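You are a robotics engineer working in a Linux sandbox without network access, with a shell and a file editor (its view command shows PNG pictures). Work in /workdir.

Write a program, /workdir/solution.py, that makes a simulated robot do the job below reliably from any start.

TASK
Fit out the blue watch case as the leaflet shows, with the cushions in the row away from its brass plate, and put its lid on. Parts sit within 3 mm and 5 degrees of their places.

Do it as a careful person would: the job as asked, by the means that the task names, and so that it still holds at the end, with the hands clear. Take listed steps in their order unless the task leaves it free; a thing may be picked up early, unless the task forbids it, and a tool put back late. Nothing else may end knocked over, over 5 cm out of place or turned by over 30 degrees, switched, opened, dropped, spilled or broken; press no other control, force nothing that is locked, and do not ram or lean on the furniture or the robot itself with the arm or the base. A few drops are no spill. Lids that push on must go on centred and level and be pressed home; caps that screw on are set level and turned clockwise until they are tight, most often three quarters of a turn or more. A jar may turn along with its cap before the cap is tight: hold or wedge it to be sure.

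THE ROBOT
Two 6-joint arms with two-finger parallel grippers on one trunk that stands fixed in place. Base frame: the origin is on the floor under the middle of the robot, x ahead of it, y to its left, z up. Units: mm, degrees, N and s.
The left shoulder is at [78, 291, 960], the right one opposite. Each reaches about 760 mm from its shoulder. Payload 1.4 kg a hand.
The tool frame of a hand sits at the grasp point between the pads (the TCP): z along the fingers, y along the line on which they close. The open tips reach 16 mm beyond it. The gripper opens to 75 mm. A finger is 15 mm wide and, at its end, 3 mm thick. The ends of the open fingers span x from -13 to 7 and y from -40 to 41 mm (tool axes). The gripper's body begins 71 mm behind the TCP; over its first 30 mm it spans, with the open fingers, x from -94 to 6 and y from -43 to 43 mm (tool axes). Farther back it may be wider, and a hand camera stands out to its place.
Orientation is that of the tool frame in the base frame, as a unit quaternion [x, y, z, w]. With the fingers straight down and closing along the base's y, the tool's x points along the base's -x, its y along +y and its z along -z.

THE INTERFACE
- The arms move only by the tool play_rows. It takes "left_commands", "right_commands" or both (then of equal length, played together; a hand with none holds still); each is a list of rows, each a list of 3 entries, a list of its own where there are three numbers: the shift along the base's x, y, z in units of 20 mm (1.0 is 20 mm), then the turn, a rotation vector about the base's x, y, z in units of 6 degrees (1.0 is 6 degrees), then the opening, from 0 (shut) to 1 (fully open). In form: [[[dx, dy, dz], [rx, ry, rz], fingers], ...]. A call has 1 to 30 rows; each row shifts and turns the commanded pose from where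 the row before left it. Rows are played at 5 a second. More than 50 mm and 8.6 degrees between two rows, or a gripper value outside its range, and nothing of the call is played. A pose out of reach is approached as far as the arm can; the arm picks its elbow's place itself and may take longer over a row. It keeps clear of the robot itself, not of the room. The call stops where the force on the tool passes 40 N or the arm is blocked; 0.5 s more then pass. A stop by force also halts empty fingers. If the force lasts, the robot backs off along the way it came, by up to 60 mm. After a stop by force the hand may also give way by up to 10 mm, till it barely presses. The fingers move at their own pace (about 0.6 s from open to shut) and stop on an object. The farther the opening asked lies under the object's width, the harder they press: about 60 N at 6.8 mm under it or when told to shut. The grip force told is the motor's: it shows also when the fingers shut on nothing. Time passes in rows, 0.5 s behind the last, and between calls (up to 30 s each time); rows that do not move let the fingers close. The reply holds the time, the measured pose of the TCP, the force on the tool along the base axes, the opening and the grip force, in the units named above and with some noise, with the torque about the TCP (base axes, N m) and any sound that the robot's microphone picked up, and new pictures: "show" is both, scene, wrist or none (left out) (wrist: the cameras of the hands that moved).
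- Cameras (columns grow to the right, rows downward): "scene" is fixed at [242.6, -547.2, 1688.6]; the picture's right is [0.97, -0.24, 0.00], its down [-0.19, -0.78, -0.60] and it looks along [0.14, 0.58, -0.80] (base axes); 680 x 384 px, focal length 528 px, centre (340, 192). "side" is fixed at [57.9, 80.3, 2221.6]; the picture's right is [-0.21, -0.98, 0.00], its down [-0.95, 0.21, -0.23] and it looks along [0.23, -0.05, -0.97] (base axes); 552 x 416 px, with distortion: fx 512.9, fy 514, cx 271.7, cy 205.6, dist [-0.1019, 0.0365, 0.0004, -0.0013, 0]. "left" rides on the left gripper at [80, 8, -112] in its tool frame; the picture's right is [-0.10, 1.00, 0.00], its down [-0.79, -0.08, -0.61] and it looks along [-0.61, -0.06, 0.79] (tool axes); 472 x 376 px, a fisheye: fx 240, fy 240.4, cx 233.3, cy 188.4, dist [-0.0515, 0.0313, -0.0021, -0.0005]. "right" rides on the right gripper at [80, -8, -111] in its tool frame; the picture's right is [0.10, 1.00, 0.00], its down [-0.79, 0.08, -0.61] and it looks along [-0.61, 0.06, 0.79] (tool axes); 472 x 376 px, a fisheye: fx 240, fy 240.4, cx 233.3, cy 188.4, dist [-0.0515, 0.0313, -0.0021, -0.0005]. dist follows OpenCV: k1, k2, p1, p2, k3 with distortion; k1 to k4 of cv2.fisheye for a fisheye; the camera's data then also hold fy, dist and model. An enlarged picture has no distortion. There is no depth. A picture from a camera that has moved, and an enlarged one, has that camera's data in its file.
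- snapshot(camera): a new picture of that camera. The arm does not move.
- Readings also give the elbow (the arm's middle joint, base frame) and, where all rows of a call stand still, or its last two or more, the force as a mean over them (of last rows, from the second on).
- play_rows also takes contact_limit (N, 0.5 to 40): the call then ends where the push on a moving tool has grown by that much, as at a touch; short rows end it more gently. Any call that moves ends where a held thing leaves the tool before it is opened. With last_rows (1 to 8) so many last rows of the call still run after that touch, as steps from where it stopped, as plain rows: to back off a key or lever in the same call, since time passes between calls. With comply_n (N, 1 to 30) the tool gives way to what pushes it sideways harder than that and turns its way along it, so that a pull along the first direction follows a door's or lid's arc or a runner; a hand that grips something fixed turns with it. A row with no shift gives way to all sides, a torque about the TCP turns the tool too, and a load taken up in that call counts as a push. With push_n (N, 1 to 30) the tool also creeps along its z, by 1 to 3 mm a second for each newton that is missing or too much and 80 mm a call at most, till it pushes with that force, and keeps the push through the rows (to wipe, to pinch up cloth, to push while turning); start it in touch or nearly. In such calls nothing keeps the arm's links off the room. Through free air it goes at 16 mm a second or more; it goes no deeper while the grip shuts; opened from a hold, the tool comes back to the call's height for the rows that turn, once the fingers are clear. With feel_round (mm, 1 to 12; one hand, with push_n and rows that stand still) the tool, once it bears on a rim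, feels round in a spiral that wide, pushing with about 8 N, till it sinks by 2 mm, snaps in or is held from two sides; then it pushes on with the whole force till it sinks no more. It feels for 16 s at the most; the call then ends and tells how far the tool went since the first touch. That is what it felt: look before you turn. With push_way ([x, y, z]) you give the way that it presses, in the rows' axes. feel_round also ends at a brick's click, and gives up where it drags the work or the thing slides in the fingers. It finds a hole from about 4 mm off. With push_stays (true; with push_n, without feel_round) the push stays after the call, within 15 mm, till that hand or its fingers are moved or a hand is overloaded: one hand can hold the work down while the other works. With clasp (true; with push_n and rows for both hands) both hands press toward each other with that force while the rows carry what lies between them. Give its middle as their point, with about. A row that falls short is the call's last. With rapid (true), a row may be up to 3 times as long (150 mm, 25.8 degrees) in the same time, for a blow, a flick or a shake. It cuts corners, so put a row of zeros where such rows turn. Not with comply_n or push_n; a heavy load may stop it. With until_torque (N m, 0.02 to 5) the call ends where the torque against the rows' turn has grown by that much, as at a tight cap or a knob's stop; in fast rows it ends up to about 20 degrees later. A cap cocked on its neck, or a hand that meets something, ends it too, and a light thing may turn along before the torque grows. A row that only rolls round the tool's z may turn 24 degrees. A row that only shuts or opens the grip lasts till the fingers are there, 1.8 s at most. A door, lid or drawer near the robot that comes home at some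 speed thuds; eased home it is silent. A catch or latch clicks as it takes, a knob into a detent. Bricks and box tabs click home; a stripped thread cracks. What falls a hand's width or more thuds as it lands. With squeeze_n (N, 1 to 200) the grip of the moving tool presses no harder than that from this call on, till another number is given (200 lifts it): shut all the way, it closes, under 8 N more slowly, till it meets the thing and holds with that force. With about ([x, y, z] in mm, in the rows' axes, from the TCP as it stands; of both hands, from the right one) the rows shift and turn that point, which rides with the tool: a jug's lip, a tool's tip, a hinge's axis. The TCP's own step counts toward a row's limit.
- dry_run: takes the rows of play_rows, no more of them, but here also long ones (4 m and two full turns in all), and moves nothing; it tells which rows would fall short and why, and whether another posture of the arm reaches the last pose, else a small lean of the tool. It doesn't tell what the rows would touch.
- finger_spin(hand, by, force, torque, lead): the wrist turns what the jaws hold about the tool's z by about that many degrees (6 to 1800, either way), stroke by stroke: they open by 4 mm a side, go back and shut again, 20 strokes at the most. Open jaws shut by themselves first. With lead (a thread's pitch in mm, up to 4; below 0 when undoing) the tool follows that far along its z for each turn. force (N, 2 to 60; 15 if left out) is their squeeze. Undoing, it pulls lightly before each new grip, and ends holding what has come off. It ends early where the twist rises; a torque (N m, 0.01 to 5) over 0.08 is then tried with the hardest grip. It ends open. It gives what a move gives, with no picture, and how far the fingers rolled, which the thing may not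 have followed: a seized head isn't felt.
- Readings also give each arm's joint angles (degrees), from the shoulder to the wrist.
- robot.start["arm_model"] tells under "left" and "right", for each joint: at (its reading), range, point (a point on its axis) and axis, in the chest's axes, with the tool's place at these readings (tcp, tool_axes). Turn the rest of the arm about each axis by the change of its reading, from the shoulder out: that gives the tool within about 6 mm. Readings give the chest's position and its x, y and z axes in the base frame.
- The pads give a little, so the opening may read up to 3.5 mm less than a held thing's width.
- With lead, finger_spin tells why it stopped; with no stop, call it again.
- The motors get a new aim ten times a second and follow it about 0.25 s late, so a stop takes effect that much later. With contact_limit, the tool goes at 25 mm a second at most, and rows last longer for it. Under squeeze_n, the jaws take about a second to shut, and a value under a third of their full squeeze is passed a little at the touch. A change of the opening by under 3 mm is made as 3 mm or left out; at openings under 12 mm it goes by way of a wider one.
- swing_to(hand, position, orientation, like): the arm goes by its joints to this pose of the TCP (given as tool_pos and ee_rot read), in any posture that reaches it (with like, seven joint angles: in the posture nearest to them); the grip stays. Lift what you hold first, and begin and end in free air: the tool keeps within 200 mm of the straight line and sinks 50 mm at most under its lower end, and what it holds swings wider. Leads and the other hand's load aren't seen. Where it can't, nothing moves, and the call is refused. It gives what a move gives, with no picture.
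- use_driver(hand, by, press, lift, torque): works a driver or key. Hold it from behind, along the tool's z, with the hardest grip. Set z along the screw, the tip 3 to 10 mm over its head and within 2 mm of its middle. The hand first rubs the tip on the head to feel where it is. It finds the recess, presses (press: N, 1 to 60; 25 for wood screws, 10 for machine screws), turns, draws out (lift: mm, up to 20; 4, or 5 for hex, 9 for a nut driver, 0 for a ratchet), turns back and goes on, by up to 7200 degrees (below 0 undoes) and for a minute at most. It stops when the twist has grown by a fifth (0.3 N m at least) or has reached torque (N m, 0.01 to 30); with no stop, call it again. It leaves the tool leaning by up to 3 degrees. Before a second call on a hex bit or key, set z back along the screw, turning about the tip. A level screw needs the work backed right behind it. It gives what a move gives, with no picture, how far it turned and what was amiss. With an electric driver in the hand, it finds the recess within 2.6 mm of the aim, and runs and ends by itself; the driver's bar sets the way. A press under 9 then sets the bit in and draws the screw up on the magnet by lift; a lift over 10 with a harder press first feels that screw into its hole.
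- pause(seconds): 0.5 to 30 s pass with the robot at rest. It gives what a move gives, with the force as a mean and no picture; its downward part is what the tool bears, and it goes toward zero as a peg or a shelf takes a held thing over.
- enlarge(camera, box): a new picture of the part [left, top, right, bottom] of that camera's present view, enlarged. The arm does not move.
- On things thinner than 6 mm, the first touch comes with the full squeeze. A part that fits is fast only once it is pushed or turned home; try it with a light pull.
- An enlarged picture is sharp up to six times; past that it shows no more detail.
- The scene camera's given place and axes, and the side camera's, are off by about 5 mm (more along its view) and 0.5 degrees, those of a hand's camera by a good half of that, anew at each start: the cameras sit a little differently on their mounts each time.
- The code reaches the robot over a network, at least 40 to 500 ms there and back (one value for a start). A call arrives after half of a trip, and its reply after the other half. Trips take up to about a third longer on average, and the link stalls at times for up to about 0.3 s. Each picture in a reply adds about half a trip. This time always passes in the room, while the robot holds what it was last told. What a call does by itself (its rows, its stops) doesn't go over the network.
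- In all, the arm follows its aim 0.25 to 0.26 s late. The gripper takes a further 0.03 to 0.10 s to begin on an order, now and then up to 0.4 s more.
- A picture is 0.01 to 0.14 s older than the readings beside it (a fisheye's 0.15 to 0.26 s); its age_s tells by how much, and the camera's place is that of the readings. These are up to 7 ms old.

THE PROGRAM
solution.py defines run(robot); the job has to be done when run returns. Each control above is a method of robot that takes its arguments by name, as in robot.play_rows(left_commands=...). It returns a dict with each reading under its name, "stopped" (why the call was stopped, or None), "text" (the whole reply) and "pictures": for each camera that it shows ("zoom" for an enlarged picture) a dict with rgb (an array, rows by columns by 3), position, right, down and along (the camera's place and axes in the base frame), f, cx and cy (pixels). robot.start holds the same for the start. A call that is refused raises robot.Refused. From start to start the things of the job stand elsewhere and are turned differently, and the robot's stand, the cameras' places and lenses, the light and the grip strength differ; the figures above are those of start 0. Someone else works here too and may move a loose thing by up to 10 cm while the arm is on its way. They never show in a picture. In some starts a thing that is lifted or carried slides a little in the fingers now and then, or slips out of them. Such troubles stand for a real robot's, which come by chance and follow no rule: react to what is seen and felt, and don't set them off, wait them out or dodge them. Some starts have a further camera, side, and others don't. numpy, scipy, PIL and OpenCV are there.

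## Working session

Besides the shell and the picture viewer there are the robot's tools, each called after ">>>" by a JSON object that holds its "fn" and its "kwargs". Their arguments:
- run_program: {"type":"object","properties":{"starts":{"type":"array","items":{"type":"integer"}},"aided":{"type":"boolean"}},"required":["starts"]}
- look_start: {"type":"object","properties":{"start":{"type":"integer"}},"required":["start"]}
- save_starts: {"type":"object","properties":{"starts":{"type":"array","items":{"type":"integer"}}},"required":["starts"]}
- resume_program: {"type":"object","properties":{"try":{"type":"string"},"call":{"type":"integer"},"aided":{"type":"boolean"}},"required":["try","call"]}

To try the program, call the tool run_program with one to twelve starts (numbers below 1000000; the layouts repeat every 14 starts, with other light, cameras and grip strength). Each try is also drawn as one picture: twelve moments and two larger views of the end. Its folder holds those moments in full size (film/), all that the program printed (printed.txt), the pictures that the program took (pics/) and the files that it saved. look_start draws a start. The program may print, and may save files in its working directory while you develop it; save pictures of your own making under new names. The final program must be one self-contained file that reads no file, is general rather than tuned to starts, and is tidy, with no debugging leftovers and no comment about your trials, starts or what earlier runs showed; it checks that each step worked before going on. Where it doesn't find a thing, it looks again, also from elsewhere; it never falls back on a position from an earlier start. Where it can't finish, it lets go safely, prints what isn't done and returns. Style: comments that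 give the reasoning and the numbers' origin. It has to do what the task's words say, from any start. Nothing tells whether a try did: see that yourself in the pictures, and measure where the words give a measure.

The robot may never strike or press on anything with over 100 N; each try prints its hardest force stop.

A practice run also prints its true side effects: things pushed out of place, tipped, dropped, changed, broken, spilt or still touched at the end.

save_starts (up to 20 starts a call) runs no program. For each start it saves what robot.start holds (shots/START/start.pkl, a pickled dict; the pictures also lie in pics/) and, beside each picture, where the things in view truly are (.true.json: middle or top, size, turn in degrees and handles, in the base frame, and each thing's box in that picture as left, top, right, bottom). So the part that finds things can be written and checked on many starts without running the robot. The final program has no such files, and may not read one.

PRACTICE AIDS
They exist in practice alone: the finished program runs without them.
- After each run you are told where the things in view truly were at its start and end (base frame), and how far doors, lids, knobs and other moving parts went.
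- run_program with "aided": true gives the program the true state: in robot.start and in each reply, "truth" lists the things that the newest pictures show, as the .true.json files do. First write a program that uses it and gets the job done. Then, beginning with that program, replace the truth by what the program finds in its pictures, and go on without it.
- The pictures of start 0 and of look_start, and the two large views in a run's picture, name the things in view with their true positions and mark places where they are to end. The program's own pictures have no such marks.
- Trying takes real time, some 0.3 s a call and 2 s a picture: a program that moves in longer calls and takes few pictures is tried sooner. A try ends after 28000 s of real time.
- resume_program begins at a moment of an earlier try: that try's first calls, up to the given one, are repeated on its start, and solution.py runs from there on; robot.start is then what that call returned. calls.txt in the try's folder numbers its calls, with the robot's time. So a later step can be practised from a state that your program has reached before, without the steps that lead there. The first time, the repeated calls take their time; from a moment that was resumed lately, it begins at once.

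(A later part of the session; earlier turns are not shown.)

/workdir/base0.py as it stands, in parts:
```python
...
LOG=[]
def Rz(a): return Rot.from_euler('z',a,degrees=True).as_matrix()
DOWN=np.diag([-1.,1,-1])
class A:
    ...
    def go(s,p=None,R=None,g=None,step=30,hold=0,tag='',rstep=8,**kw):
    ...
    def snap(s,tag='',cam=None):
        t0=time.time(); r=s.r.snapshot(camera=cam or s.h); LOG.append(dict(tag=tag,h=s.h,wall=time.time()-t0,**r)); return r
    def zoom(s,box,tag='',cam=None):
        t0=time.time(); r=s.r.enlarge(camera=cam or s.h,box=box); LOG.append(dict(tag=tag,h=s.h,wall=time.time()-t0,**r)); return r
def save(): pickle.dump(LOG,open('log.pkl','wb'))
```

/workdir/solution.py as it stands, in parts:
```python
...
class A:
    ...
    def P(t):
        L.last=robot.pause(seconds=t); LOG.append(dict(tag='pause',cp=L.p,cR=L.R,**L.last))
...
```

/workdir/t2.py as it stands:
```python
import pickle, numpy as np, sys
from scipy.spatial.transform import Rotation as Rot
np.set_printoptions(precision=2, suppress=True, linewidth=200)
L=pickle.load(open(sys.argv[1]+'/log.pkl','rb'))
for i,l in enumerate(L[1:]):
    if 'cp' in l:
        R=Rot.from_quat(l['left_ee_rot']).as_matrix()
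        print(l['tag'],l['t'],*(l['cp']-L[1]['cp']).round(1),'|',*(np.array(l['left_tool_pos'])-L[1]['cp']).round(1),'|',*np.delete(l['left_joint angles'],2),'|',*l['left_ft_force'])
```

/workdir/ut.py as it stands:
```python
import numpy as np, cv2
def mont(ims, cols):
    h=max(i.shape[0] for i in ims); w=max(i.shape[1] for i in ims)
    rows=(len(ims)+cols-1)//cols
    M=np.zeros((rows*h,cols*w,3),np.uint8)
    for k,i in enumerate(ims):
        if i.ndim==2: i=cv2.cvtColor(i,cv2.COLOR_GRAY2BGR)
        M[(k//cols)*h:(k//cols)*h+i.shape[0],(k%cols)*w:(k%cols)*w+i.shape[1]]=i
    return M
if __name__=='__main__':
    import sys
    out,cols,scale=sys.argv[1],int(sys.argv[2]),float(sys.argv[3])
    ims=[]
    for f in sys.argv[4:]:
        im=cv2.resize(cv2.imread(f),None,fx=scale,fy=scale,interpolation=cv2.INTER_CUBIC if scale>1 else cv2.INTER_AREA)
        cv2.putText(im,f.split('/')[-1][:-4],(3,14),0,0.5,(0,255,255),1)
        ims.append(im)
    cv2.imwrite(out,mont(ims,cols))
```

```bash
cd /workdir; python3 t2.py runs/006_start4
```

```text
go 2.6 0.0 0.0 0.0 | -4.2 1.6 0.6 | 11.1 66.3 36.5 78.2 90.0 0.5 | 3.6 -0.1 0.3
pause 3.8 0.0 0.0 0.0 | -1.6 1.7 2.2 | 11.1 66.3 36.1 78.0 90.0 0.5 | 1.6 -0.7 0.8
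pause 5.0 0.0 0.0 0.0 | -1.7 1.7 2.2 | 11.1 66.3 36.1 78.0 90.0 0.5 | 2.1 -1.1 -0.4
pause 6.3 0.0 0.0 0.0 | -1.7 1.7 2.1 | 11.1 66.3 36.2 78.0 90.0 0.5 | 2.9 -0.5 -0.5
pause 7.5 0.0 0.0 0.0 | -1.8 1.7 2.0 | 11.1 66.2 36.2 77.9 90.0 0.5 | 1.8 -0.6 0.3
pause 8.6 0.0 0.0 0.0 | -1.9 1.6 2.0 | 11.1 66.2 36.2 77.9 90.0 0.5 | 3.1 -0.1 -0.1
pause 14.3 0.0 0.0 0.0 | -1.9 1.6 1.9 | 11.1 66.2 36.3 77.9 90.0 0.5 | 1.8 -0.8 1.2
still 15.3 0.0 0.0 0.0 | -1.9 1.6 1.8 | 11.1 66.2 36.3 77.9 90.0 0.5 | 1.2 -0.2 0.5
still 16.2 0.0 0.0 0.0 | -2.0 1.6 1.8 | 11.1 66.2 36.3 77.9 90.0 0.5 | 1.9 0.5 0.1
still 17.1 0.0 0.0 0.0 | -2.0 1.6 1.8 | 11.1 66.2 36.4 77.9 90.0 0.5 | 1.8 0.3 0.1
still 18.0 0.0 0.0 0.0 | -2.1 1.6 1.7 | 11.1 66.2 36.4 77.9 90.0 0.5 | 1.0 -0.6 -1.1
still 18.9 0.0 0.0 0.0 | -2.0 1.6 1.6 | 11.1 66.4 36.1 78.1 90.0 0.5 | 0.4 0.1 -0.4
still 19.8 0.0 0.0 0.0 | -1.9 1.6 1.7 | 11.1 66.3 36.1 78.0 90.0 0.5 | 1.0 0.5 0.2
still 20.7 0.0 0.0 0.0 | -1.9 1.5 1.7 | 11.1 66.3 36.1 78.0 90.0 0.5 | 1.0 0.1 -0.1
still 21.6 0.0 0.0 0.0 | -2.0 1.5 1.7 | 11.1 66.3 36.2 78.0 90.0 0.5 | 0.5 0.1 0.4
still10 24.4 0.0 0.0 0.0 | -2.0 1.5 1.6 | 11.1 66.3 36.2 78.0 90.0 0.5 | 0.8 0.4 -0.2
still10 27.1 0.0 0.0 0.0 | -2.1 1.5 1.6 | 11.1 66.3 36.2 78.0 90.0 0.5 | 0.6 -0.5 -0.7
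still10 29.8 0.0 0.0 0.0 | -2.1 1.5 1.5 | 11.1 66.3 36.2 78.0 90.0 0.5 | 0.9 0.8 0.4
y+ 30.7 0.0 0.2 0.0 | -2.2 1.4 -0.3 | 11.1 66.2 36.8 77.5 90.0 0.5 | -0.3 -0.1 -0.8
y+ 31.7 0.0 0.4 0.0 | -2.3 1.4 -0.3 | 11.1 66.2 36.8 77.5 90.0 0.5 | 1.2 0.5 -0.5
y+ 32.8 0.0 0.6 0.0 | -2.3 1.4 -0.3 | 11.1 66.2 36.8 77.5 90.0 0.5 | 0.5 -0.9 0.0
y+ 33.7 0.0 0.8 0.0 | -2.3 1.4 -0.3 | 11.1 66.2 36.8 77.5 90.0 0.5 | 1.2 0.5 -0.1
y+ 34.6 0.0 1.0 0.0 | -2.3 1.4 -0.3 | 11.1 66.2 36.8 77.5 90.0 0.5 | 0.5 0.0 0.0
y+ 35.5 0.0 1.2 0.0 | -1.9 1.7 -0.2 | 11.1 66.4 36.5 77.6 90.0 0.4 | 0.2 -0.2 -0.2
y+ 36.5 0.0 1.4 0.0 | -1.9 1.7 -0.2 | 11.1 66.4 36.5 77.6 90.0 0.4 | -0.4 -0.1 0.2
y+ 37.4 0.0 1.6 0.0 | -1.8 1.7 -0.2 | 11.1 66.4 36.5 77.6 90.0 0.4 | 0.9 -0.4 0.6
y+ 38.3 0.0 1.8 0.0 | -1.6 2.2 -0.7 | 11.0 66.2 37.0 77.2 90.0 0.3 | -0.2 -0.9 0.3
y+ 39.2 0.0 2.0 0.0 | -1.8 2.1 -0.8 | 11.0 66.2 37.1 77.2 90.0 0.3 | 0.7 0.1 -0.5
y+ 40.1 0.0 2.2 0.0 | -1.8 2.1 -0.8 | 11.0 66.2 37.1 77.2 90.0 0.3 | 1.4 0.3 1.2
y+ 41.1 0.0 2.4 0.0 | -1.8 2.1 -0.8 | 11.0 66.2 37.1 77.2 90.0 0.3 | 0.2 0.3 -0.1
y+ 42.1 0.0 2.6 0.0 | -1.8 2.1 -0.8 | 11.0 66.2 37.1 77.2 90.0 0.3 | 0.9 -0.2 0.0
y+ 43.0 0.0 2.8 0.0 | -1.8 2.1 -0.8 | 11.0 66.2 37.1 77.2 90.0 0.3 | 0.4 -0.4 -0.7
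y+ 43.9 0.0 3.0 0.0 | -1.8 2.1 -0.8 | 11.0 66.1 37.1 77.2 90.0 0.3 | 1.2 -1.3 0.3
y+ 44.8 0.0 3.2 0.0 | -1.6 2.5 -0.8 | 11.0 66.3 36.8 77.3 90.0 0.3 | -0.6 0.7 0.0
y+ 45.7 0.0 3.4 0.0 | -1.5 2.4 -0.7 | 11.0 66.3 36.8 77.3 90.0 0.3 | 0.4 -0.3 -0.3
y+ 46.6 0.0 3.6 0.0 | -1.8 3.1 -1.7 | 10.9 66.1 37.4 76.9 90.0 0.2 | 0.5 0.1 -0.5
y+ 47.6 0.0 3.8 0.0 | -1.8 3.1 -1.7 | 10.9 66.1 37.4 76.9 90.0 0.2 | 0.2 0.3 0.4
y+ 48.5 0.0 4.0 0.0 | -1.8 3.2 -1.7 | 10.9 66.1 37.4 76.9 90.0 0.2 | 0.0 0.6 0.6
pause 49.7 0.0 4.0 0.0 | -1.8 3.2 -1.7 | 10.9 66.1 37.4 76.9 90.0 0.2 | 1.0 -0.1 0.1
pause 50.9 0.0 4.0 0.0 | -1.8 3.2 -1.7 | 10.9 66.1 37.4 76.9 90.0 0.2 | -0.3 0.3 -0.1
pause 52.1 0.0 4.0 0.0 | -1.8 3.2 -1.6 | 10.9 66.1 37.4 76.9 90.0 0.2 | 0.2 -0.7 0.1
y- 53.1 0.0 3.8 0.0 | -1.8 3.2 -1.6 | 10.9 66.1 37.4 76.9 90.0 0.2 | -0.4 0.2 -0.2
y- 54.0 0.0 3.6 0.0 | -1.8 3.2 -1.6 | 10.9 66.0 37.4 76.9 90.0 0.2 | 0.1 -0.6 0.3
y- 55.0 0.0 3.4 0.0 | -1.8 3.2 -1.6 | 10.9 66.0 37.4 76.9 90.0 0.2 | 0.0 -0.1 0.5
y- 55.9 0.0 3.2 0.0 | -1.9 2.8 -1.5 | 11.0 66.0 37.6 76.9 90.0 0.2 | 0.5 0.1 -0.7
y- 56.9 0.0 3.0 0.0 | -2.0 2.8 -1.6 | 11.0 66.0 37.6 76.9 90.0 0.2 | 0.6 0.3 0.6
y- 57.8 0.0 2.8 0.0 | -2.0 2.8 -1.6 | 11.0 66.0 37.6 76.9 90.0 0.2 | 0.9 0.3 -0.1
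y- 58.7 0.0 2.6 0.0 | -2.0 2.8 -1.6 | 11.0 66.0 37.6 76.9 90.0 0.2 | 0.4 -0.1 -0.1
y- 59.8 0.0 2.4 0.0 | -2.0 2.8 -1.5 | 11.0 66.0 37.6 76.9 90.0 0.2 | 0.6 -0.4 0.0
y- 60.7 0.0 2.2 0.0 | -1.2 2.2 -0.8 | 11.0 66.2 37.0 77.1 90.0 0.2 | 0.6 0.3 -0.3
y- 61.6 0.0 2.0 0.0 | -1.2 2.2 -0.7 | 11.0 66.2 37.0 77.1 90.0 0.2 | 0.2 0.4 -0.1
y- 62.5 0.0 1.8 0.0 | -1.1 2.2 -0.7 | 11.0 66.2 37.0 77.1 90.0 0.2 | 0.3 -0.1 -0.9
y- 63.5 0.0 1.6 0.0 | -1.1 2.2 -0.7 | 11.0 66.2 37.0 77.1 90.0 0.2 | -0.2 0.1 -0.2
y- 64.4 0.0 1.4 0.0 | -1.1 2.2 -0.7 | 11.0 66.2 37.0 77.1 90.0 0.2 | 0.7 0.5 -0.2
y- 65.3 0.0 1.2 0.0 | -1.1 2.2 -0.7 | 11.0 66.2 37.0 77.1 90.0 0.2 | -0.4 -0.8 -0.1
y- 66.2 0.0 1.0 0.0 | -1.1 2.2 -0.7 | 11.0 66.2 37.0 77.1 90.0 0.2 | 0.8 0.6 -0.2
y- 67.2 0.0 0.8 0.0 | -0.3 2.8 -0.2 | 10.9 66.4 36.3 77.5 90.0 0.2 | -3.7 -0.1 -0.5
y- 68.2 0.0 0.6 0.0 | -0.2 1.2 0.3 | 11.1 66.4 36.3 77.4 90.0 0.2 | -0.4 -0.5 -0.5
y- 69.0 0.0 0.4 0.0 | -0.1 1.2 0.3 | 11.1 66.4 36.3 77.4 90.0 0.2 | -0.4 -0.6 -0.2
y- 70.0 0.0 0.2 0.0 | -0.1 1.2 0.3 | 11.1 66.4 36.3 77.4 90.0 0.2 | -0.3 0.0 -0.8
y- 70.9 0.0 0.0 0.0 | -0.3 0.9 0.7 | 11.1 66.2 36.5 77.3 90.0 0.3 | 1.6 0.1 -0.1
up 72.2 0.0 0.0 20.0 | -0.4 2.4 19.4 | 11.0 67.1 30.6 82.5 90.0 0.3 | 3.2 -0.4 0.1
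down 74.9 0.0 0.0 0.0 | -0.4 0.6 3.7 | 11.2 65.6 37.0 77.2 90.0 0.3 | 0.1 0.4 0.8
up 75.8 0.0 0.0 20.0 | -1.3 0.6 18.0 | 11.2 67.8 29.7 83.1 90.0 0.3 | 2.1 0.7 0.0
down 78.5 0.0 0.0 0.0 | -0.2 0.2 3.7 | 11.3 66.1 36.1 77.7 90.0 0.3 | 2.3 -0.4 0.6
up 79.5 0.0 0.0 20.0 | -0.2 -0.1 19.9 | 11.3 67.0 30.6 82.3 90.0 0.3 | 1.6 -0.6 0.6
down 82.2 0.0 0.0 0.0 | -0.9 0.6 2.2 | 11.2 65.8 36.9 77.2 90.0 0.3 | -0.3 0.6 -0.1
up 83.1 0.0 0.0 20.0 | -2.1 2.3 16.7 | 11.0 67.9 29.7 83.3 90.0 0.3 | 3.0 -0.5 -0.5
down 85.8 0.0 0.0 0.0 | -0.7 0.3 2.4 | 11.2 66.3 36.0 77.9 90.0 0.3 | -0.7 -1.1 -0.3
up 86.8 0.0 0.0 20.0 | -0.2 0.6 15.5 | 11.2 67.7 30.3 82.3 90.0 0.3 | -1.6 0.4 -0.3
down 89.5 0.0 0.0 0.0 | -0.9 1.4 3.1 | 11.1 65.8 36.8 77.4 90.0 0.3 | 0.9 -0.8 -0.1
up 90.5 0.0 0.0 20.0 | -2.1 0.9 15.1 | 11.2 67.9 30.0 82.9 90.0 0.3 | 0.1 0.3 -0.1
down 93.2 0.0 0.0 0.0 | 0.1 -0.2 4.5 | 11.3 65.8 36.5 77.5 90.0 0.3 | -0.6 -0.4 0.6
cl 94.1 0.0 0.0 -1.0 | 0.2 -0.2 4.1 | 11.3 65.8 36.5 77.4 90.0 0.3 | -0.6 0.6 0.2
cl 95.0 0.0 0.0 -2.0 | 0.1 -0.2 3.2 | 11.3 65.7 36.8 77.1 90.0 0.3 | -0.4 -0.2 0.7
cl 95.9 0.0 0.0 -3.0 | 0.1 -0.2 3.2 | 11.3 65.7 36.8 77.2 90.0 0.3 | -0.5 0.1 0.7
cl 96.9 0.0 0.0 -4.0 | -1.1 0.0 -1.3 | 11.3 65.9 37.6 76.5 90.0 0.3 | -2.8 0.3 0.1
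cl 97.9 0.0 0.0 -5.0 | -1.0 0.0 -2.5 | 11.3 65.7 38.2 76.0 90.0 0.3 | -0.5 -0.2 -0.2
cl 98.8 0.0 0.0 -6.0 | -0.4 0.2 -3.2 | 11.2 66.1 37.6 76.2 90.0 0.3 | -1.4 -0.3 -0.1
cl 99.7 0.0 0.0 -7.0 | -0.6 0.1 -4.3 | 11.3 65.9 38.3 75.8 90.0 0.3 | -0.1 0.9 -0.1
cl 100.7 0.0 0.0 -8.0 | -0.9 0.5 -6.0 | 11.2 66.0 38.5 75.6 90.0 0.3 | -3.0 0.7 0.8
cl 101.6 0.0 0.0 -9.0 | -1.1 0.8 -7.6 | 11.2 65.8 39.2 75.0 90.0 0.3 | -2.0 0.7 0.5
cl 102.5 0.0 0.0 -10.0 | -0.6 -0.7 -7.2 | 11.3 65.8 39.1 75.0 90.0 0.4 | 3.4 -1.2 -0.1
comply 103.4 0.0 0.0 -10.0 | -0.7 0.2 -7.7 | 11.3 65.9 39.1 75.0 90.0 0.3 | -0.4 -0.3 -0.2
comply 104.3 0.0 0.0 -10.0 | -0.8 0.2 -7.7 | 11.3 65.9 39.1 75.0 90.0 0.3 | 0.0 0.6 -0.6
comply 105.3 0.0 0.0 -10.0 | -0.8 0.1 -7.7 | 11.3 65.9 39.1 75.0 90.0 0.3 | 0.8 -1.2 -0.1
comply 106.2 0.0 0.0 -10.0 | -0.8 0.1 -7.8 | 11.3 65.9 39.1 75.0 90.0 0.3 | 0.2 0.4 0.7
comply 107.1 0.0 0.0 -10.0 | -0.8 0.1 -7.8 | 11.3 65.9 39.1 75.0 90.0 0.3 | 0.0 0.2 0.4
```

>>> {"fn": "save_starts", "kwargs": {"starts": [14,15,16,17,18,19,20,21,22,23,24,25,26,27,39,53]}}

```text
shots/14: start.pkl, pics/000_scene.true.json, pics/000_right.true.json, pics/000_left.true.json, pics/000_side.true.json
shots/15: start.pkl, pics/000_scene.true.json, pics/000_right.true.json, pics/000_left.true.json, pics/000_side.true.json
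shots/16: start.pkl, pics/000_scene.true.json, pics/000_right.true.json, pics/000_left.true.json, pics/000_side.true.json
shots/17: start.pkl, pics/000_scene.true.json, pics/000_right.true.json, pics/000_left.true.json, pics/000_side.true.json
shots/18: start.pkl, pics/000_scene.true.json, pics/000_right.true.json, pics/000_left.true.json, pics/000_side.true.json
shots/19: start.pkl, pics/000_scene.true.json, pics/000_right.true.json, pics/000_left.true.json, pics/000_side.true.json
shots/20: start.pkl, pics/000_scene.true.json, pics/000_right.true.json, pics/000_left.true.json, pics/000_side.true.json
shots/21: start.pkl, pics/000_scene.true.json, pics/000_right.true.json, pics/000_left.true.json, pics/000_side.true.json
shots/22: start.pkl, pics/000_scene.true.json, pics/000_right.true.json, pics/000_left.true.json, pics/000_side.true.json
shots/23: start.pkl, pics/000_scene.true.json, pics/000_right.true.json, pics/000_left.true.json, pics/000_side.true.json
shots/24: start.pkl, pics/000_scene.true.json, pics/000_right.true.json, pics/000_left.true.json, pics/000_side.true.json
shots/25: start.pkl, pics/000_scene.true.json, pics/000_right.true.json, pics/000_left.true.json, pics/000_side.true.json
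shots/26: start.pkl, pics/000_scene.true.json, pics/000_right.true.json, pics/000_left.true.json, pics/000_side.true.json
shots/27: start.pkl, pics/000_scene.true.json, pics/000_right.true.json, pics/000_left.true.json, pics/000_side.true.json
shots/39: start.pkl, pics/000_scene.true.json, pics/000_right.true.json, pics/000_left.true.json, pics/000_side.true.json
shots/53: start.pkl, pics/000_scene.true.json, pics/000_right.true.json, pics/000_left.true.json, pics/000_side.true.json
```

```bash
cd /workdir; cat > t3.py <<'E'
import pickle, json, glob, numpy as np
np.set_printoptions(precision=1, suppress=True, linewidth=200)
for s in list(range(28))+[39,53]:
    d=pickle.load(open(f'shots/{s}/start.pkl','rb'))
    seen={}
    for f in glob.glob(f'shots/{s}/pics/*.true.json'):
        for t in json.load(open(f))['things']: seen[t['name']]=t
    if s>=14: print(s,s%14,'side' in d['pictures'],[(seen[k]['centre'],seen[k]['yaw']) for k in('watch case','case lid','stud coffer')], d['pictures']['scene']['position'],d['pictures']['scene']['f'],d['pictures']['left']['rgb'].shape,d['pictures']['left']['f'],d['pictures']['left'].get('model'))
    if s in (0,1,7,20):
      for h in ('left','right'):
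        m=d['arm_model'][h]; P=np.array(m['point']); A=np.array(m['axis']); T=np.array(m['tool_axes'])
        print('   ',h,P[0],np.linalg.norm((P[1]-P[0])[:2]).round(1),np.linalg.norm(P[3]-P[1]).round(1),np.linalg.norm(P[4]-P[3]).round(1),np.linalg.norm(np.cross(P[5]-P[4],A[5])).round(1), T@(P[4]-m['tcp']),T@(P[6]-m['tcp']),(T@A[6]).round(3), np.array(m['tcp'])+d['chest position']-d[h+'_tool_pos'], T@(d['pictures'][h]['position']-d[h+'_tool_pos']))
E
python3 t3.py
```

```text
    left [ 60.  300.  -40.9] 20.0 264.0 252.3 74.0 [ -43.7   -0.5 -240.3] [ -43.9    0.  -131. ] [-0.  0. -1.] [0.3 0.1 0. ] [  80.     7.8 -111.6]
    right [  60.  -300.   -40.9] 20.0 264.0 252.2 74.0 [ -43.7   -0.6 -240.3] [ -44.   -0. -131.] [-0. -0.  1.] [ 0.2 -0.1  0.2] [  81.1   -7.3 -111.7]
    left [ 60.  300.  -40.9] 20.0 264.0 252.2 74.0 [ -43.8   -0.3 -240.3] [ -44.    0. -131.] [ 0.  0. -1.] [0.1 0.2 0. ] [  79.4    8.3 -111.3]
    right [  60.  -300.   -40.9] 20.0 264.0 252.2 74.1 [ -43.5   -0.9 -240.3] [ -44.    -0.1 -131. ] [ 0. -0.  1.] [-0.1  0.3  0. ] [  79.1   -7.5 -111.5]
    left [ 60.  300.  -40.9] 20.0 264.0 252.2 74.0 [ -43.6    1.1 -240.4] [ -44.     0.  -131.1] [ 0. -0. -1.] [ 0.2 -0.1 -0.2] [  79.6    7.7 -111.6]
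    right [  60.  -300.   -40.9] 20.0 264.0 252.3 73.9 [ -44.     0.4 -240.3] [ -44.     0.  -131.1] [0. 0. 1.] [0.  0.1 0. ] [  79.5   -8.3 -111.7]
14 0 True [([537.0, 152.0, 758.0], -92.0), ([423.0, 452.0, 767.0], -151.0), ([292.0, -139.0, 761.0], -87.0)] [ 729.3  693.8 1603.9] 490.7 (376, 472, 3) 240.0 fisheye
15 1 True [([555.0, 133.0, 758.0], -96.0), ([535.0, 413.0, 767.0], 86.0), ([351.0, -103.0, 761.0], -103.0)] [ 868.7  564.4 1628.6] 484.2 (376, 472, 3) 240.0 fisheye
16 2 True [([545.0, 114.0, 758.0], -90.0), ([541.0, 407.0, 767.0], -4.0), ([333.0, -246.0, 761.0], 16.0)] [ 821.8 -423.8 1571.6] 408.5 (376, 472, 3) 240.0 fisheye
17 3 True [([564.0, 156.0, 758.0], -101.0), ([470.0, 421.0, 767.0], -8.0), ([403.0, -50.0, 761.0], 72.0)] [ 237.6  810.  1430.2] 389.2 (376, 472, 3) 240.0 fisheye
18 4 True [([521.0, 208.0, 758.0], -101.0), ([450.0, 498.0, 767.0], 151.0), ([432.0, -73.0, 761.0], -74.0)] [ -34.3 -306.7 1708.1] 527.5 (376, 472, 3) 240.0 fisheye
19 5 True [([593.0, 111.0, 758.0], -89.0), ([541.0, 409.0, 767.0], 29.0), ([491.0, -230.0, 761.0], 148.0)] [-119.8 1428.7 1778. ] 527.5 (376, 472, 3) 240.0 fisheye
20 6 True [([547.0, 129.0, 758.0], -84.0), ([461.0, 379.0, 767.0], -13.0), ([428.0, -108.0, 761.0], 5.0)] [ 214.7  750.2 1470.1] 443.6 (376, 472, 3) 240.0 fisheye
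    left [ 60.  300.  -40.9] 20.0 264.0 252.3 74.0 [ -43.6   -0.4 -240.3] [ -44.    0. -131.] [ 0.  0. -1.] [-0.2 -0.2  0.2] [  80.3    7.9 -111.7]
    right [  60.  -300.   -40.9] 20.0 264.0 252.2 74.0 [ -43.3   -1.1 -240.3] [ -44.     0.1 -131. ] [-0. -0.  1.] [ 0.  -0.1  0. ] [  79.9   -7.  -111.6]
21 7 True [([590.0, 19.0, 758.0], -86.0), ([470.0, 307.0, 767.0], -54.0), ([373.0, -360.0, 761.0], 157.0)] [-274.  -793.9 1660.7] 527.5 (376, 472, 3) 240.0 fisheye
22 8 True [([609.0, 54.0, 758.0], -80.0), ([531.0, 355.0, 767.0], 131.0), ([408.0, -202.0, 761.0], -92.0)] [ 637.7 1132.2 1665. ] 527.5 (376, 472, 3) 240.0 fisheye
23 9 True [([569.0, 21.0, 758.0], -94.0), ([485.0, 311.0, 767.0], 22.0), ([370.0, -247.0, 761.0], -14.0)] [ 359.7  621.8 1657.3] 521.9 (376, 472, 3) 240.0 fisheye
24 10 True [([569.0, 110.0, 758.0], -91.0), ([435.0, 377.0, 767.0], -10.0), ([501.0, -148.0, 761.0], -176.0)] [ -37.8 -290.1 1683.8] 503.7 (376, 472, 3) 240.0 fisheye
25 11 True [([669.0, -6.0, 758.0], -124.0), ([792.0, 222.0, 767.0], -41.0), ([299.0, -95.0, 761.0], 135.0)] [ 871.7 1427.2 1939.7] 527.5 (376, 472, 3) 240.0 fisheye
26 12 True [([610.0, 57.0, 758.0], -88.0), ([465.0, 338.0, 767.0], -100.0), ([394.0, -274.0, 761.0], 129.0)] [  251.8 -1371.9  1807.9] 527.5 (376, 472, 3) 240.0 fisheye
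27 13 True [([586.0, 71.0, 758.0], -93.0), ([518.0, 357.0, 767.0], -45.0), ([395.0, -157.0, 761.0], -38.0)] [ 665.1  802.7 1379. ] 420.7 (376, 472, 3) 240.0 fisheye
39 11 True [([669.0, -6.0, 758.0], -124.0), ([792.0, 222.0, 767.0], -41.0), ([299.0, -95.0, 761.0], 135.0)] [ 643.5  816.8 1547.8] 470.3 (376, 472, 3) 240.0 fisheye
53 11 True [([669.0, -6.0, 758.0], -124.0), ([792.0, 222.0, 767.0], -41.0), ([299.0, -95.0, 761.0], 135.0)] [ 468.9  785.4 1592.5] 493.3 (376, 472, 3) 240.0 fisheye
```

```bash
cd /workdir; cat >> base0.py <<'E'
def Ry(a): return Rot.from_euler('y',a,degrees=True).as_matrix()
def Rx(a): return Rot.from_euler('x',a,degrees=True).as_matrix()
def ori(yaw,tilt): return Rz(yaw)@Ry(-tilt)@DOWN
def proj(p,X):
    d=np.atleast_2d(X)-p['position']; x,y,z=d@p['right'],d@p['down'],d@p['along']
    if p.get('model')=='fisheye':
        r=np.hypot(x,y)+1e-9; t=np.arctan2(r,z); k=p['dist']; t2=t*t
        s=t*(1+t2*(k[0]+t2*(k[1]+t2*(k[2]+t2*k[3]))))/r
        return np.c_[p['cx']+p['f']*x*s,p['cy']+p['fy']*y*s]
    return np.c_[p['cx']+p['f']*x/z,p['cy']+p['f']*y/z]
def zoomat(a,pic,X,w,tag,cam=None):
    u,v=proj(pic,X)[0]; H,W=pic['rgb'].shape[:2]; h=w*H/W
    try: a.zoom([int(max(0,u-w)),int(max(0,v-h)),int(min(W,u+w)),int(min(H,v+h))],tag,cam)
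    except a.r.Refused as e: print(e)
E
cat base0.py > solution.py; cat >> solution.py <<'E'
def run(robot):
    L=A(robot,'left'); R=A(robot,'right')
    LOG.append(dict(tag='start',**robot.start))
    sc=robot.start['pictures']['scene']
    c=np.array([521,208,0.]); Rc=Rz(-101)
    def cs(x,y,z): return c+Rc@[x,y,0]+[0,0,z]
    def view(a,p,o,tag,g=None,zs=(),w=45):
        a.go(p,o,g=g,hold=3,tag='mv'); pic=a.snap(tag)['pictures'][a.h]
        for X in zs: zoomat(a,pic,X,w,tag+'z')
        return pic
    view(L,[330,230,870],ori(-6,0),'holder')
    view(L,[400,228,830],ori(-6,20),'holder',zs=[[367,223,762],[335,226,762]],w=60)
    view(L,[330,228,830],ori(-6,20),'holder')
    view(L,[330,228,830],ori(60,0),'holder')
    view(L,cs(0,0,850),ori(-11,0),'case')
    view(L,cs(0,0,830),ori(-11,30),'case',zs=[cs(0,60,765),cs(-120,0,765)],w=60)
    view(L,cs(0,20,815),ori(-11,10),'case',zs=[cs(0,-60,776),cs(0,60,765),cs(0,0,800)],w=60)
    view(L,cs(-80,0,820),ori(40,10),'case',zs=[cs(-120,0,770)],w=60)
    view(L,cs(-60,0,820),ori(79,0),'case')
    view(L,cs(60,0,820),ori(-70,20),'case',zs=[cs(120,0,770)],w=60)
    view(L,cs(60,0,820),ori(-101,0),'case')
    view(L,cs(100,0,830),ori(-11,35),'case')
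    view(L,[450,480,870],ori(0,0),'lid')
    view(L,[480,490,850],ori(50,20),'lid',zs=[[450,498,790]],w=100)
    view(L,[450,498,850],ori(-29,0),'lid')
    view(L,[400,100,860],ori(-30,0),'parts')
    p=view(L,[400,200,900],ori(-48,0),'fing',g=0.5)
    zoomat(L,sc,np.array([400,200,880]),57,'fingz','scene')
    zoomat(L,sc,np.array([380,220,990]),90,'fingz','scene')
    p=view(L,[400,200,900],ori(42,0),'fing',g=0.3,zs=[[400,200,895]])
    zoomat(L,sc,np.array([400,200,900]),57,'fingz','scene')
    zoomat(L,sc,np.array([380,180,980]),90,'fingz','scene')
    view(R,[400,-200,900],ori(20,0),'parts')
    view(R,[440,-70,840],ori(16,10),'parts',zs=[[432,-73,760]],w=80)
    view(R,[430,10,840],ori(30,25),'parts',zs=[[431,17,760]],w=80)
    view(R,[560,-60,830],ori(20,35),'parts',zs=[[578,-59,760]],w=70)
    view(R,[560,-140,830],ori(10,35),'parts',zs=[[580,-147,760]],w=70)
    view(R,[472,-166,830],ori(14,0),'parts',zs=[[472,-166,760]],w=70)
    view(R,[320,-23,830],ori(60,0),'parts')
    view(R,[300,-300,950],ori(0,0),'parts')
    # pinch the front wall and slide the case
    view(L,cs(30,-60,830),ori(79,0),'wall',g=0.45)
    view(L,cs(30,-60,778),ori(79,0),'wall')
    L.go(g=0,hold=4,squeeze_n=20,tag='grip'); L.snap('wall')
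    L.go(L.p+[-70,-30,0]*np.array([0.6,-2.0,0]),step=4,hold=2,tag='drag'); L.snap('wall')
    L.go(g=0.45,hold=3); L.go(L.p+[0,0,80]); L.snap('wall')
    save()
E
```

```text
(no output)
```

>>> {"fn": "run_program", "kwargs": {"starts": [4]}}

```text
start 4: the program ran to its end; ended at 105 s after 83 calls; force stops 0; side effects: none; picture: runs/008_start4/film.png
truly, at the start (base frame, mm): watch case middle [521.0, 208.0, 758.0], turned -101.0 degrees; long divider middle [367.0, 223.0, 762.0], turned -96.0 degrees; short divider middle [335.0, 226.0, 762.0], turned -96.0 degrees; short divider middle [303.0, 230.0, 762.0], turned -96.0 degrees; short divider middle [272.0, 233.0, 762.0], turned -96.0 degrees; watch cushion middle [472.0, -166.0, 761.0], turned 14.0 degrees; watch cushion middle [308.0, -23.0, 761.0], turned 1.0 degrees; watch cushion middle [580.0, -147.0, 761.0], turned -15.0 degrees; watch cushion middle [702.0, -46.0, 761.0], turned 158.0 degrees; ring roll middle [295.0, 68.0, 760.0], turned -151.0 degrees; ring roll middle [565.0, 13.0, 760.0], turned 92.0 degrees; ring roll middle [578.0, -59.0, 760.0], turned -11.0 degrees; cufflink pad middle [431.0, 17.0, 760.0], turned -13.0 degrees; stud coffer middle [432.0, -73.0, 761.0], turned -74.0 degrees; case lid middle [450.0, 498.0, 767.0], turned 151.0 degrees; divider holder middle [319.0, 228.0, 749.0], turned -96.0 degrees
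truly, at the end (base frame, mm): watch case middle [485.0, 261.0, 758.0], turned -103.0 degrees; long divider middle [367.0, 223.0, 762.0], turned -96.0 degrees; short divider middle [335.0, 226.0, 762.0], turned -96.0 degrees; short divider middle [303.0, 230.0, 762.0], turned -96.0 degrees; short divider middle [272.0, 233.0, 762.0], turned -96.0 degrees; watch cushion middle [472.0, -166.0, 761.0], turned 14.0 degrees; watch cushion middle [308.0, -23.0, 761.0], turned 1.0 degrees; watch cushion middle [580.0, -147.0, 761.0], turned -15.0 degrees; watch cushion middle [702.0, -46.0, 761.0], turned 158.0 degrees; ring roll middle [295.0, 68.0, 760.0], turned -151.0 degrees; ring roll middle [565.0, 13.0, 760.0], turned 92.0 degrees; ring roll middle [578.0, -59.0, 760.0], turned -11.0 degrees; cufflink pad middle [431.0, 17.0, 760.0], turned -13.0 degrees; stud coffer middle [432.0, -73.0, 761.0], turned -74.0 degrees; case lid middle [450.0, 500.0, 767.0], turned 151.0 degrees; divider holder middle [319.0, 228.0, 749.0], turned -96.0 degrees
```

```bash
cd /workdir; python3 - <<'E'
import pickle,cv2,numpy as np
from ut import mont
L=pickle.load(open('runs/007_start4/log.pkl','rb'))
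for l in L:
    if 'cp' in l:
        e=np.array(l[l['h']+'_tool_pos'])-l['cp']
        if np.abs(e).max()>6 or l['stopped'] or l['tag']!='mv': print(l['tag'],l['cp'].round(),e.round(1),l['stopped'],l[l['h']+'_ft_force'],l[l['h']+'_finger_gap'])
a=[];b=[]
for i,l in enumerate(L[1:],1):
    for k,p in l['pictures'].items():
        im=p['rgb'][...,::-1].copy(); cv2.putText(im,str(i),(3,16),0,0.6,(0,255,255),1)
        (b if k=='zoom' else a).append(im[:400,:480] if im.shape[1]<600 else im[:,100:580])
cv2.imwrite('v/a.png',cv2.resize(mont(a,6),None,fx=.62,fy=.62,interpolation=cv2.INTER_AREA)); cv2.imwrite('v/b.png',mont(b,4))
E
```

```text
Traceback (most recent call last):
  File "<stdin>", line 3, in <module>
FileNotFoundError: [Errno 2] No such file or directory: 'runs/007_start4/log.pkl'
```

View /workdir/v/a.png

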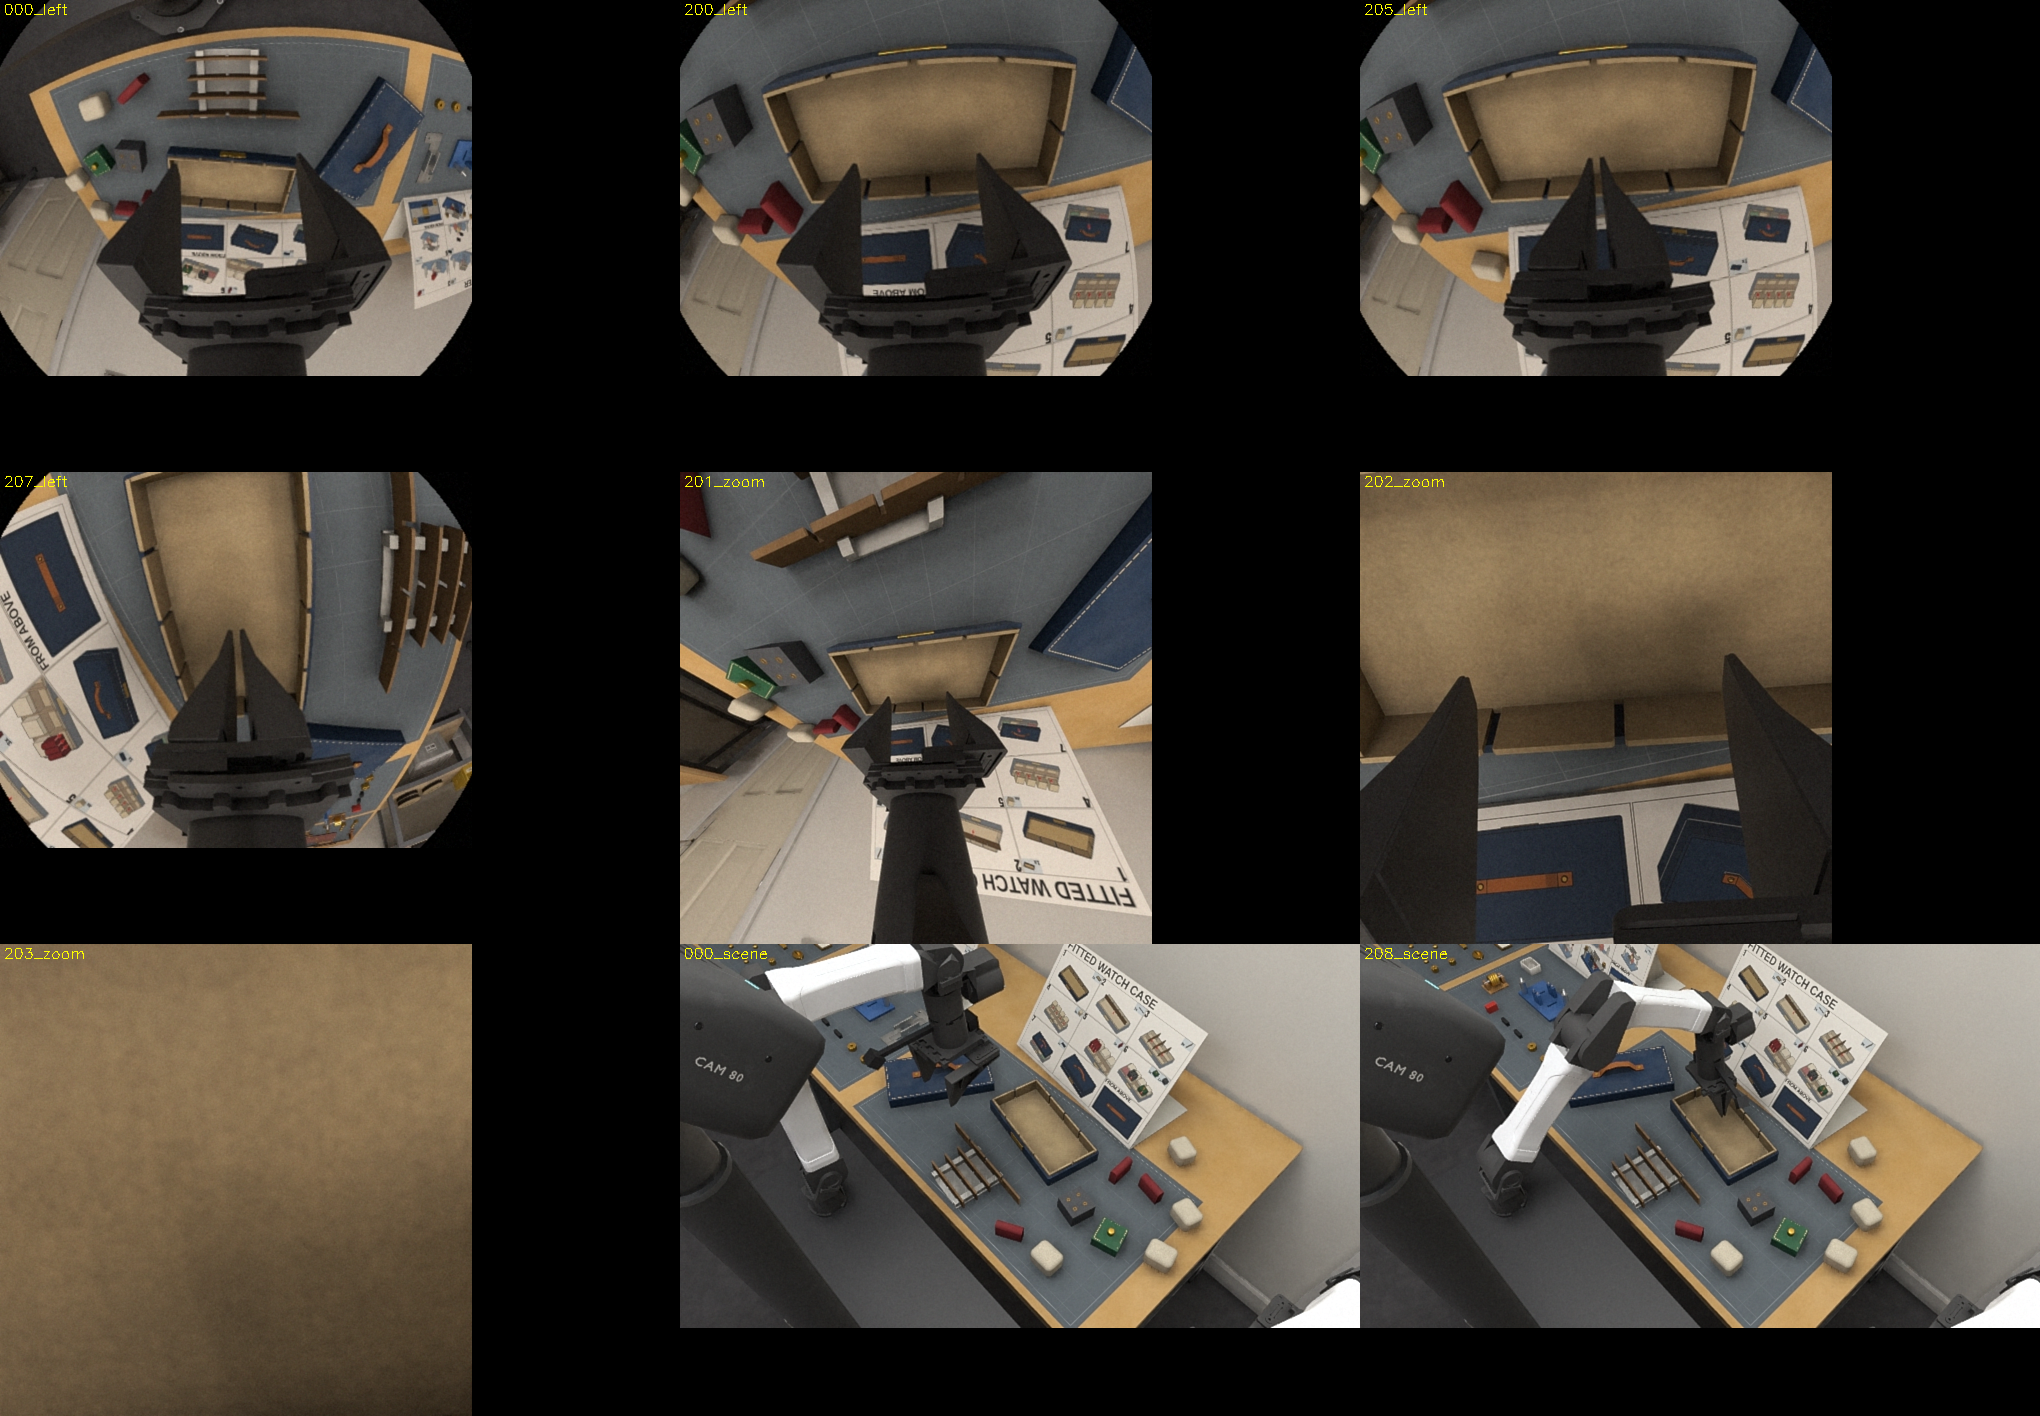

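View /workdir/v/b.png

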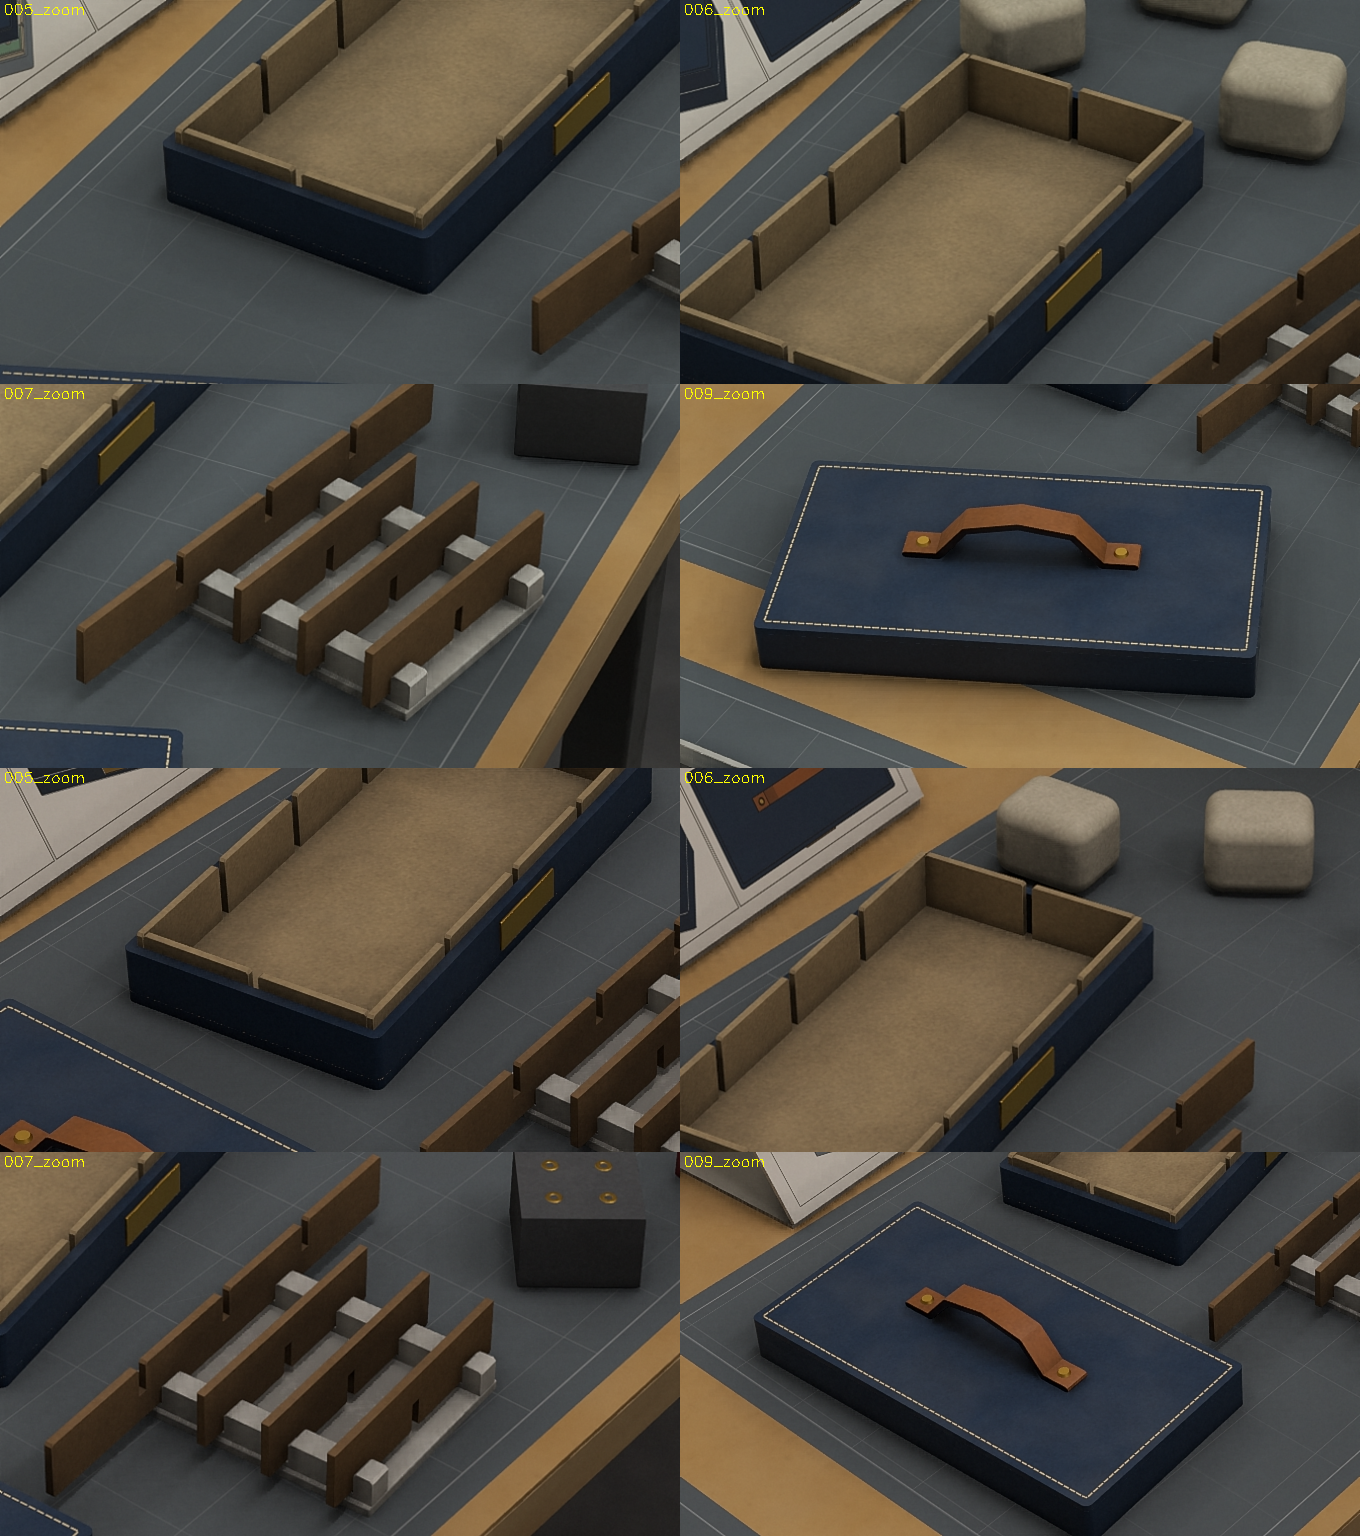

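```bash
cd /workdir; python3 - <<'E'
import pickle,cv2,numpy as np
from ut import mont
L=pickle.load(open('runs/008_start4/log.pkl','rb'))
for l in L:
    if 'cp' in l:
        e=np.array(l[l['h']+'_tool_pos'])-l['cp']
        if np.abs(e).max()>6 or l['stopped'] or l['tag']!='mv': print(l['tag'],l['cp'].round(),e.round(1),l['stopped'],l[l['h']+'_ft_force'],l[l['h']+'_finger_gap'])
a=[];b=[]
for i,l in enumerate(L[1:],1):
    for k,p in l['pictures'].items():
        im=p['rgb'][...,::-1].copy()
        im=(im[:400,:480] if im.shape[1]<600 else im[:,100:580]).copy(); cv2.putText(im,str(i),(3,16),0,0.6,(0,255,255),1)
        (b if k=='zoom' else a).append(im)
cv2.imwrite('v/a.png',cv2.resize(mont(a,6),None,fx=.55,fy=.55,interpolation=cv2.INTER_AREA)); cv2.imwrite('v/b.png',cv2.resize(mont(b,4),None,fx=.85,fy=.85,interpolation=cv2.INTER_AREA))
E
```

```text
mv [521. 208. 850.] [ -7.4   2.9 -12.6] None [4.3, -0.7, 0.5] 74.9
grip [456. 190. 778.] [-1.2 -0.4  0. ] None [0.4, -1.3, 0.8] 8.4
drag [414. 250. 778.] [ 0.8 -5.4  0.3] None [0.7, -2.3, -0.1] 8.4
 [414. 250. 778.] [ 1.  -3.3  0.3] None [0.5, 0.3, 1.2] 34.2
 [414. 250. 858.] [-1.  -2.  -2.8] None [-1.7, -1.3, -0.4] 34.2
```

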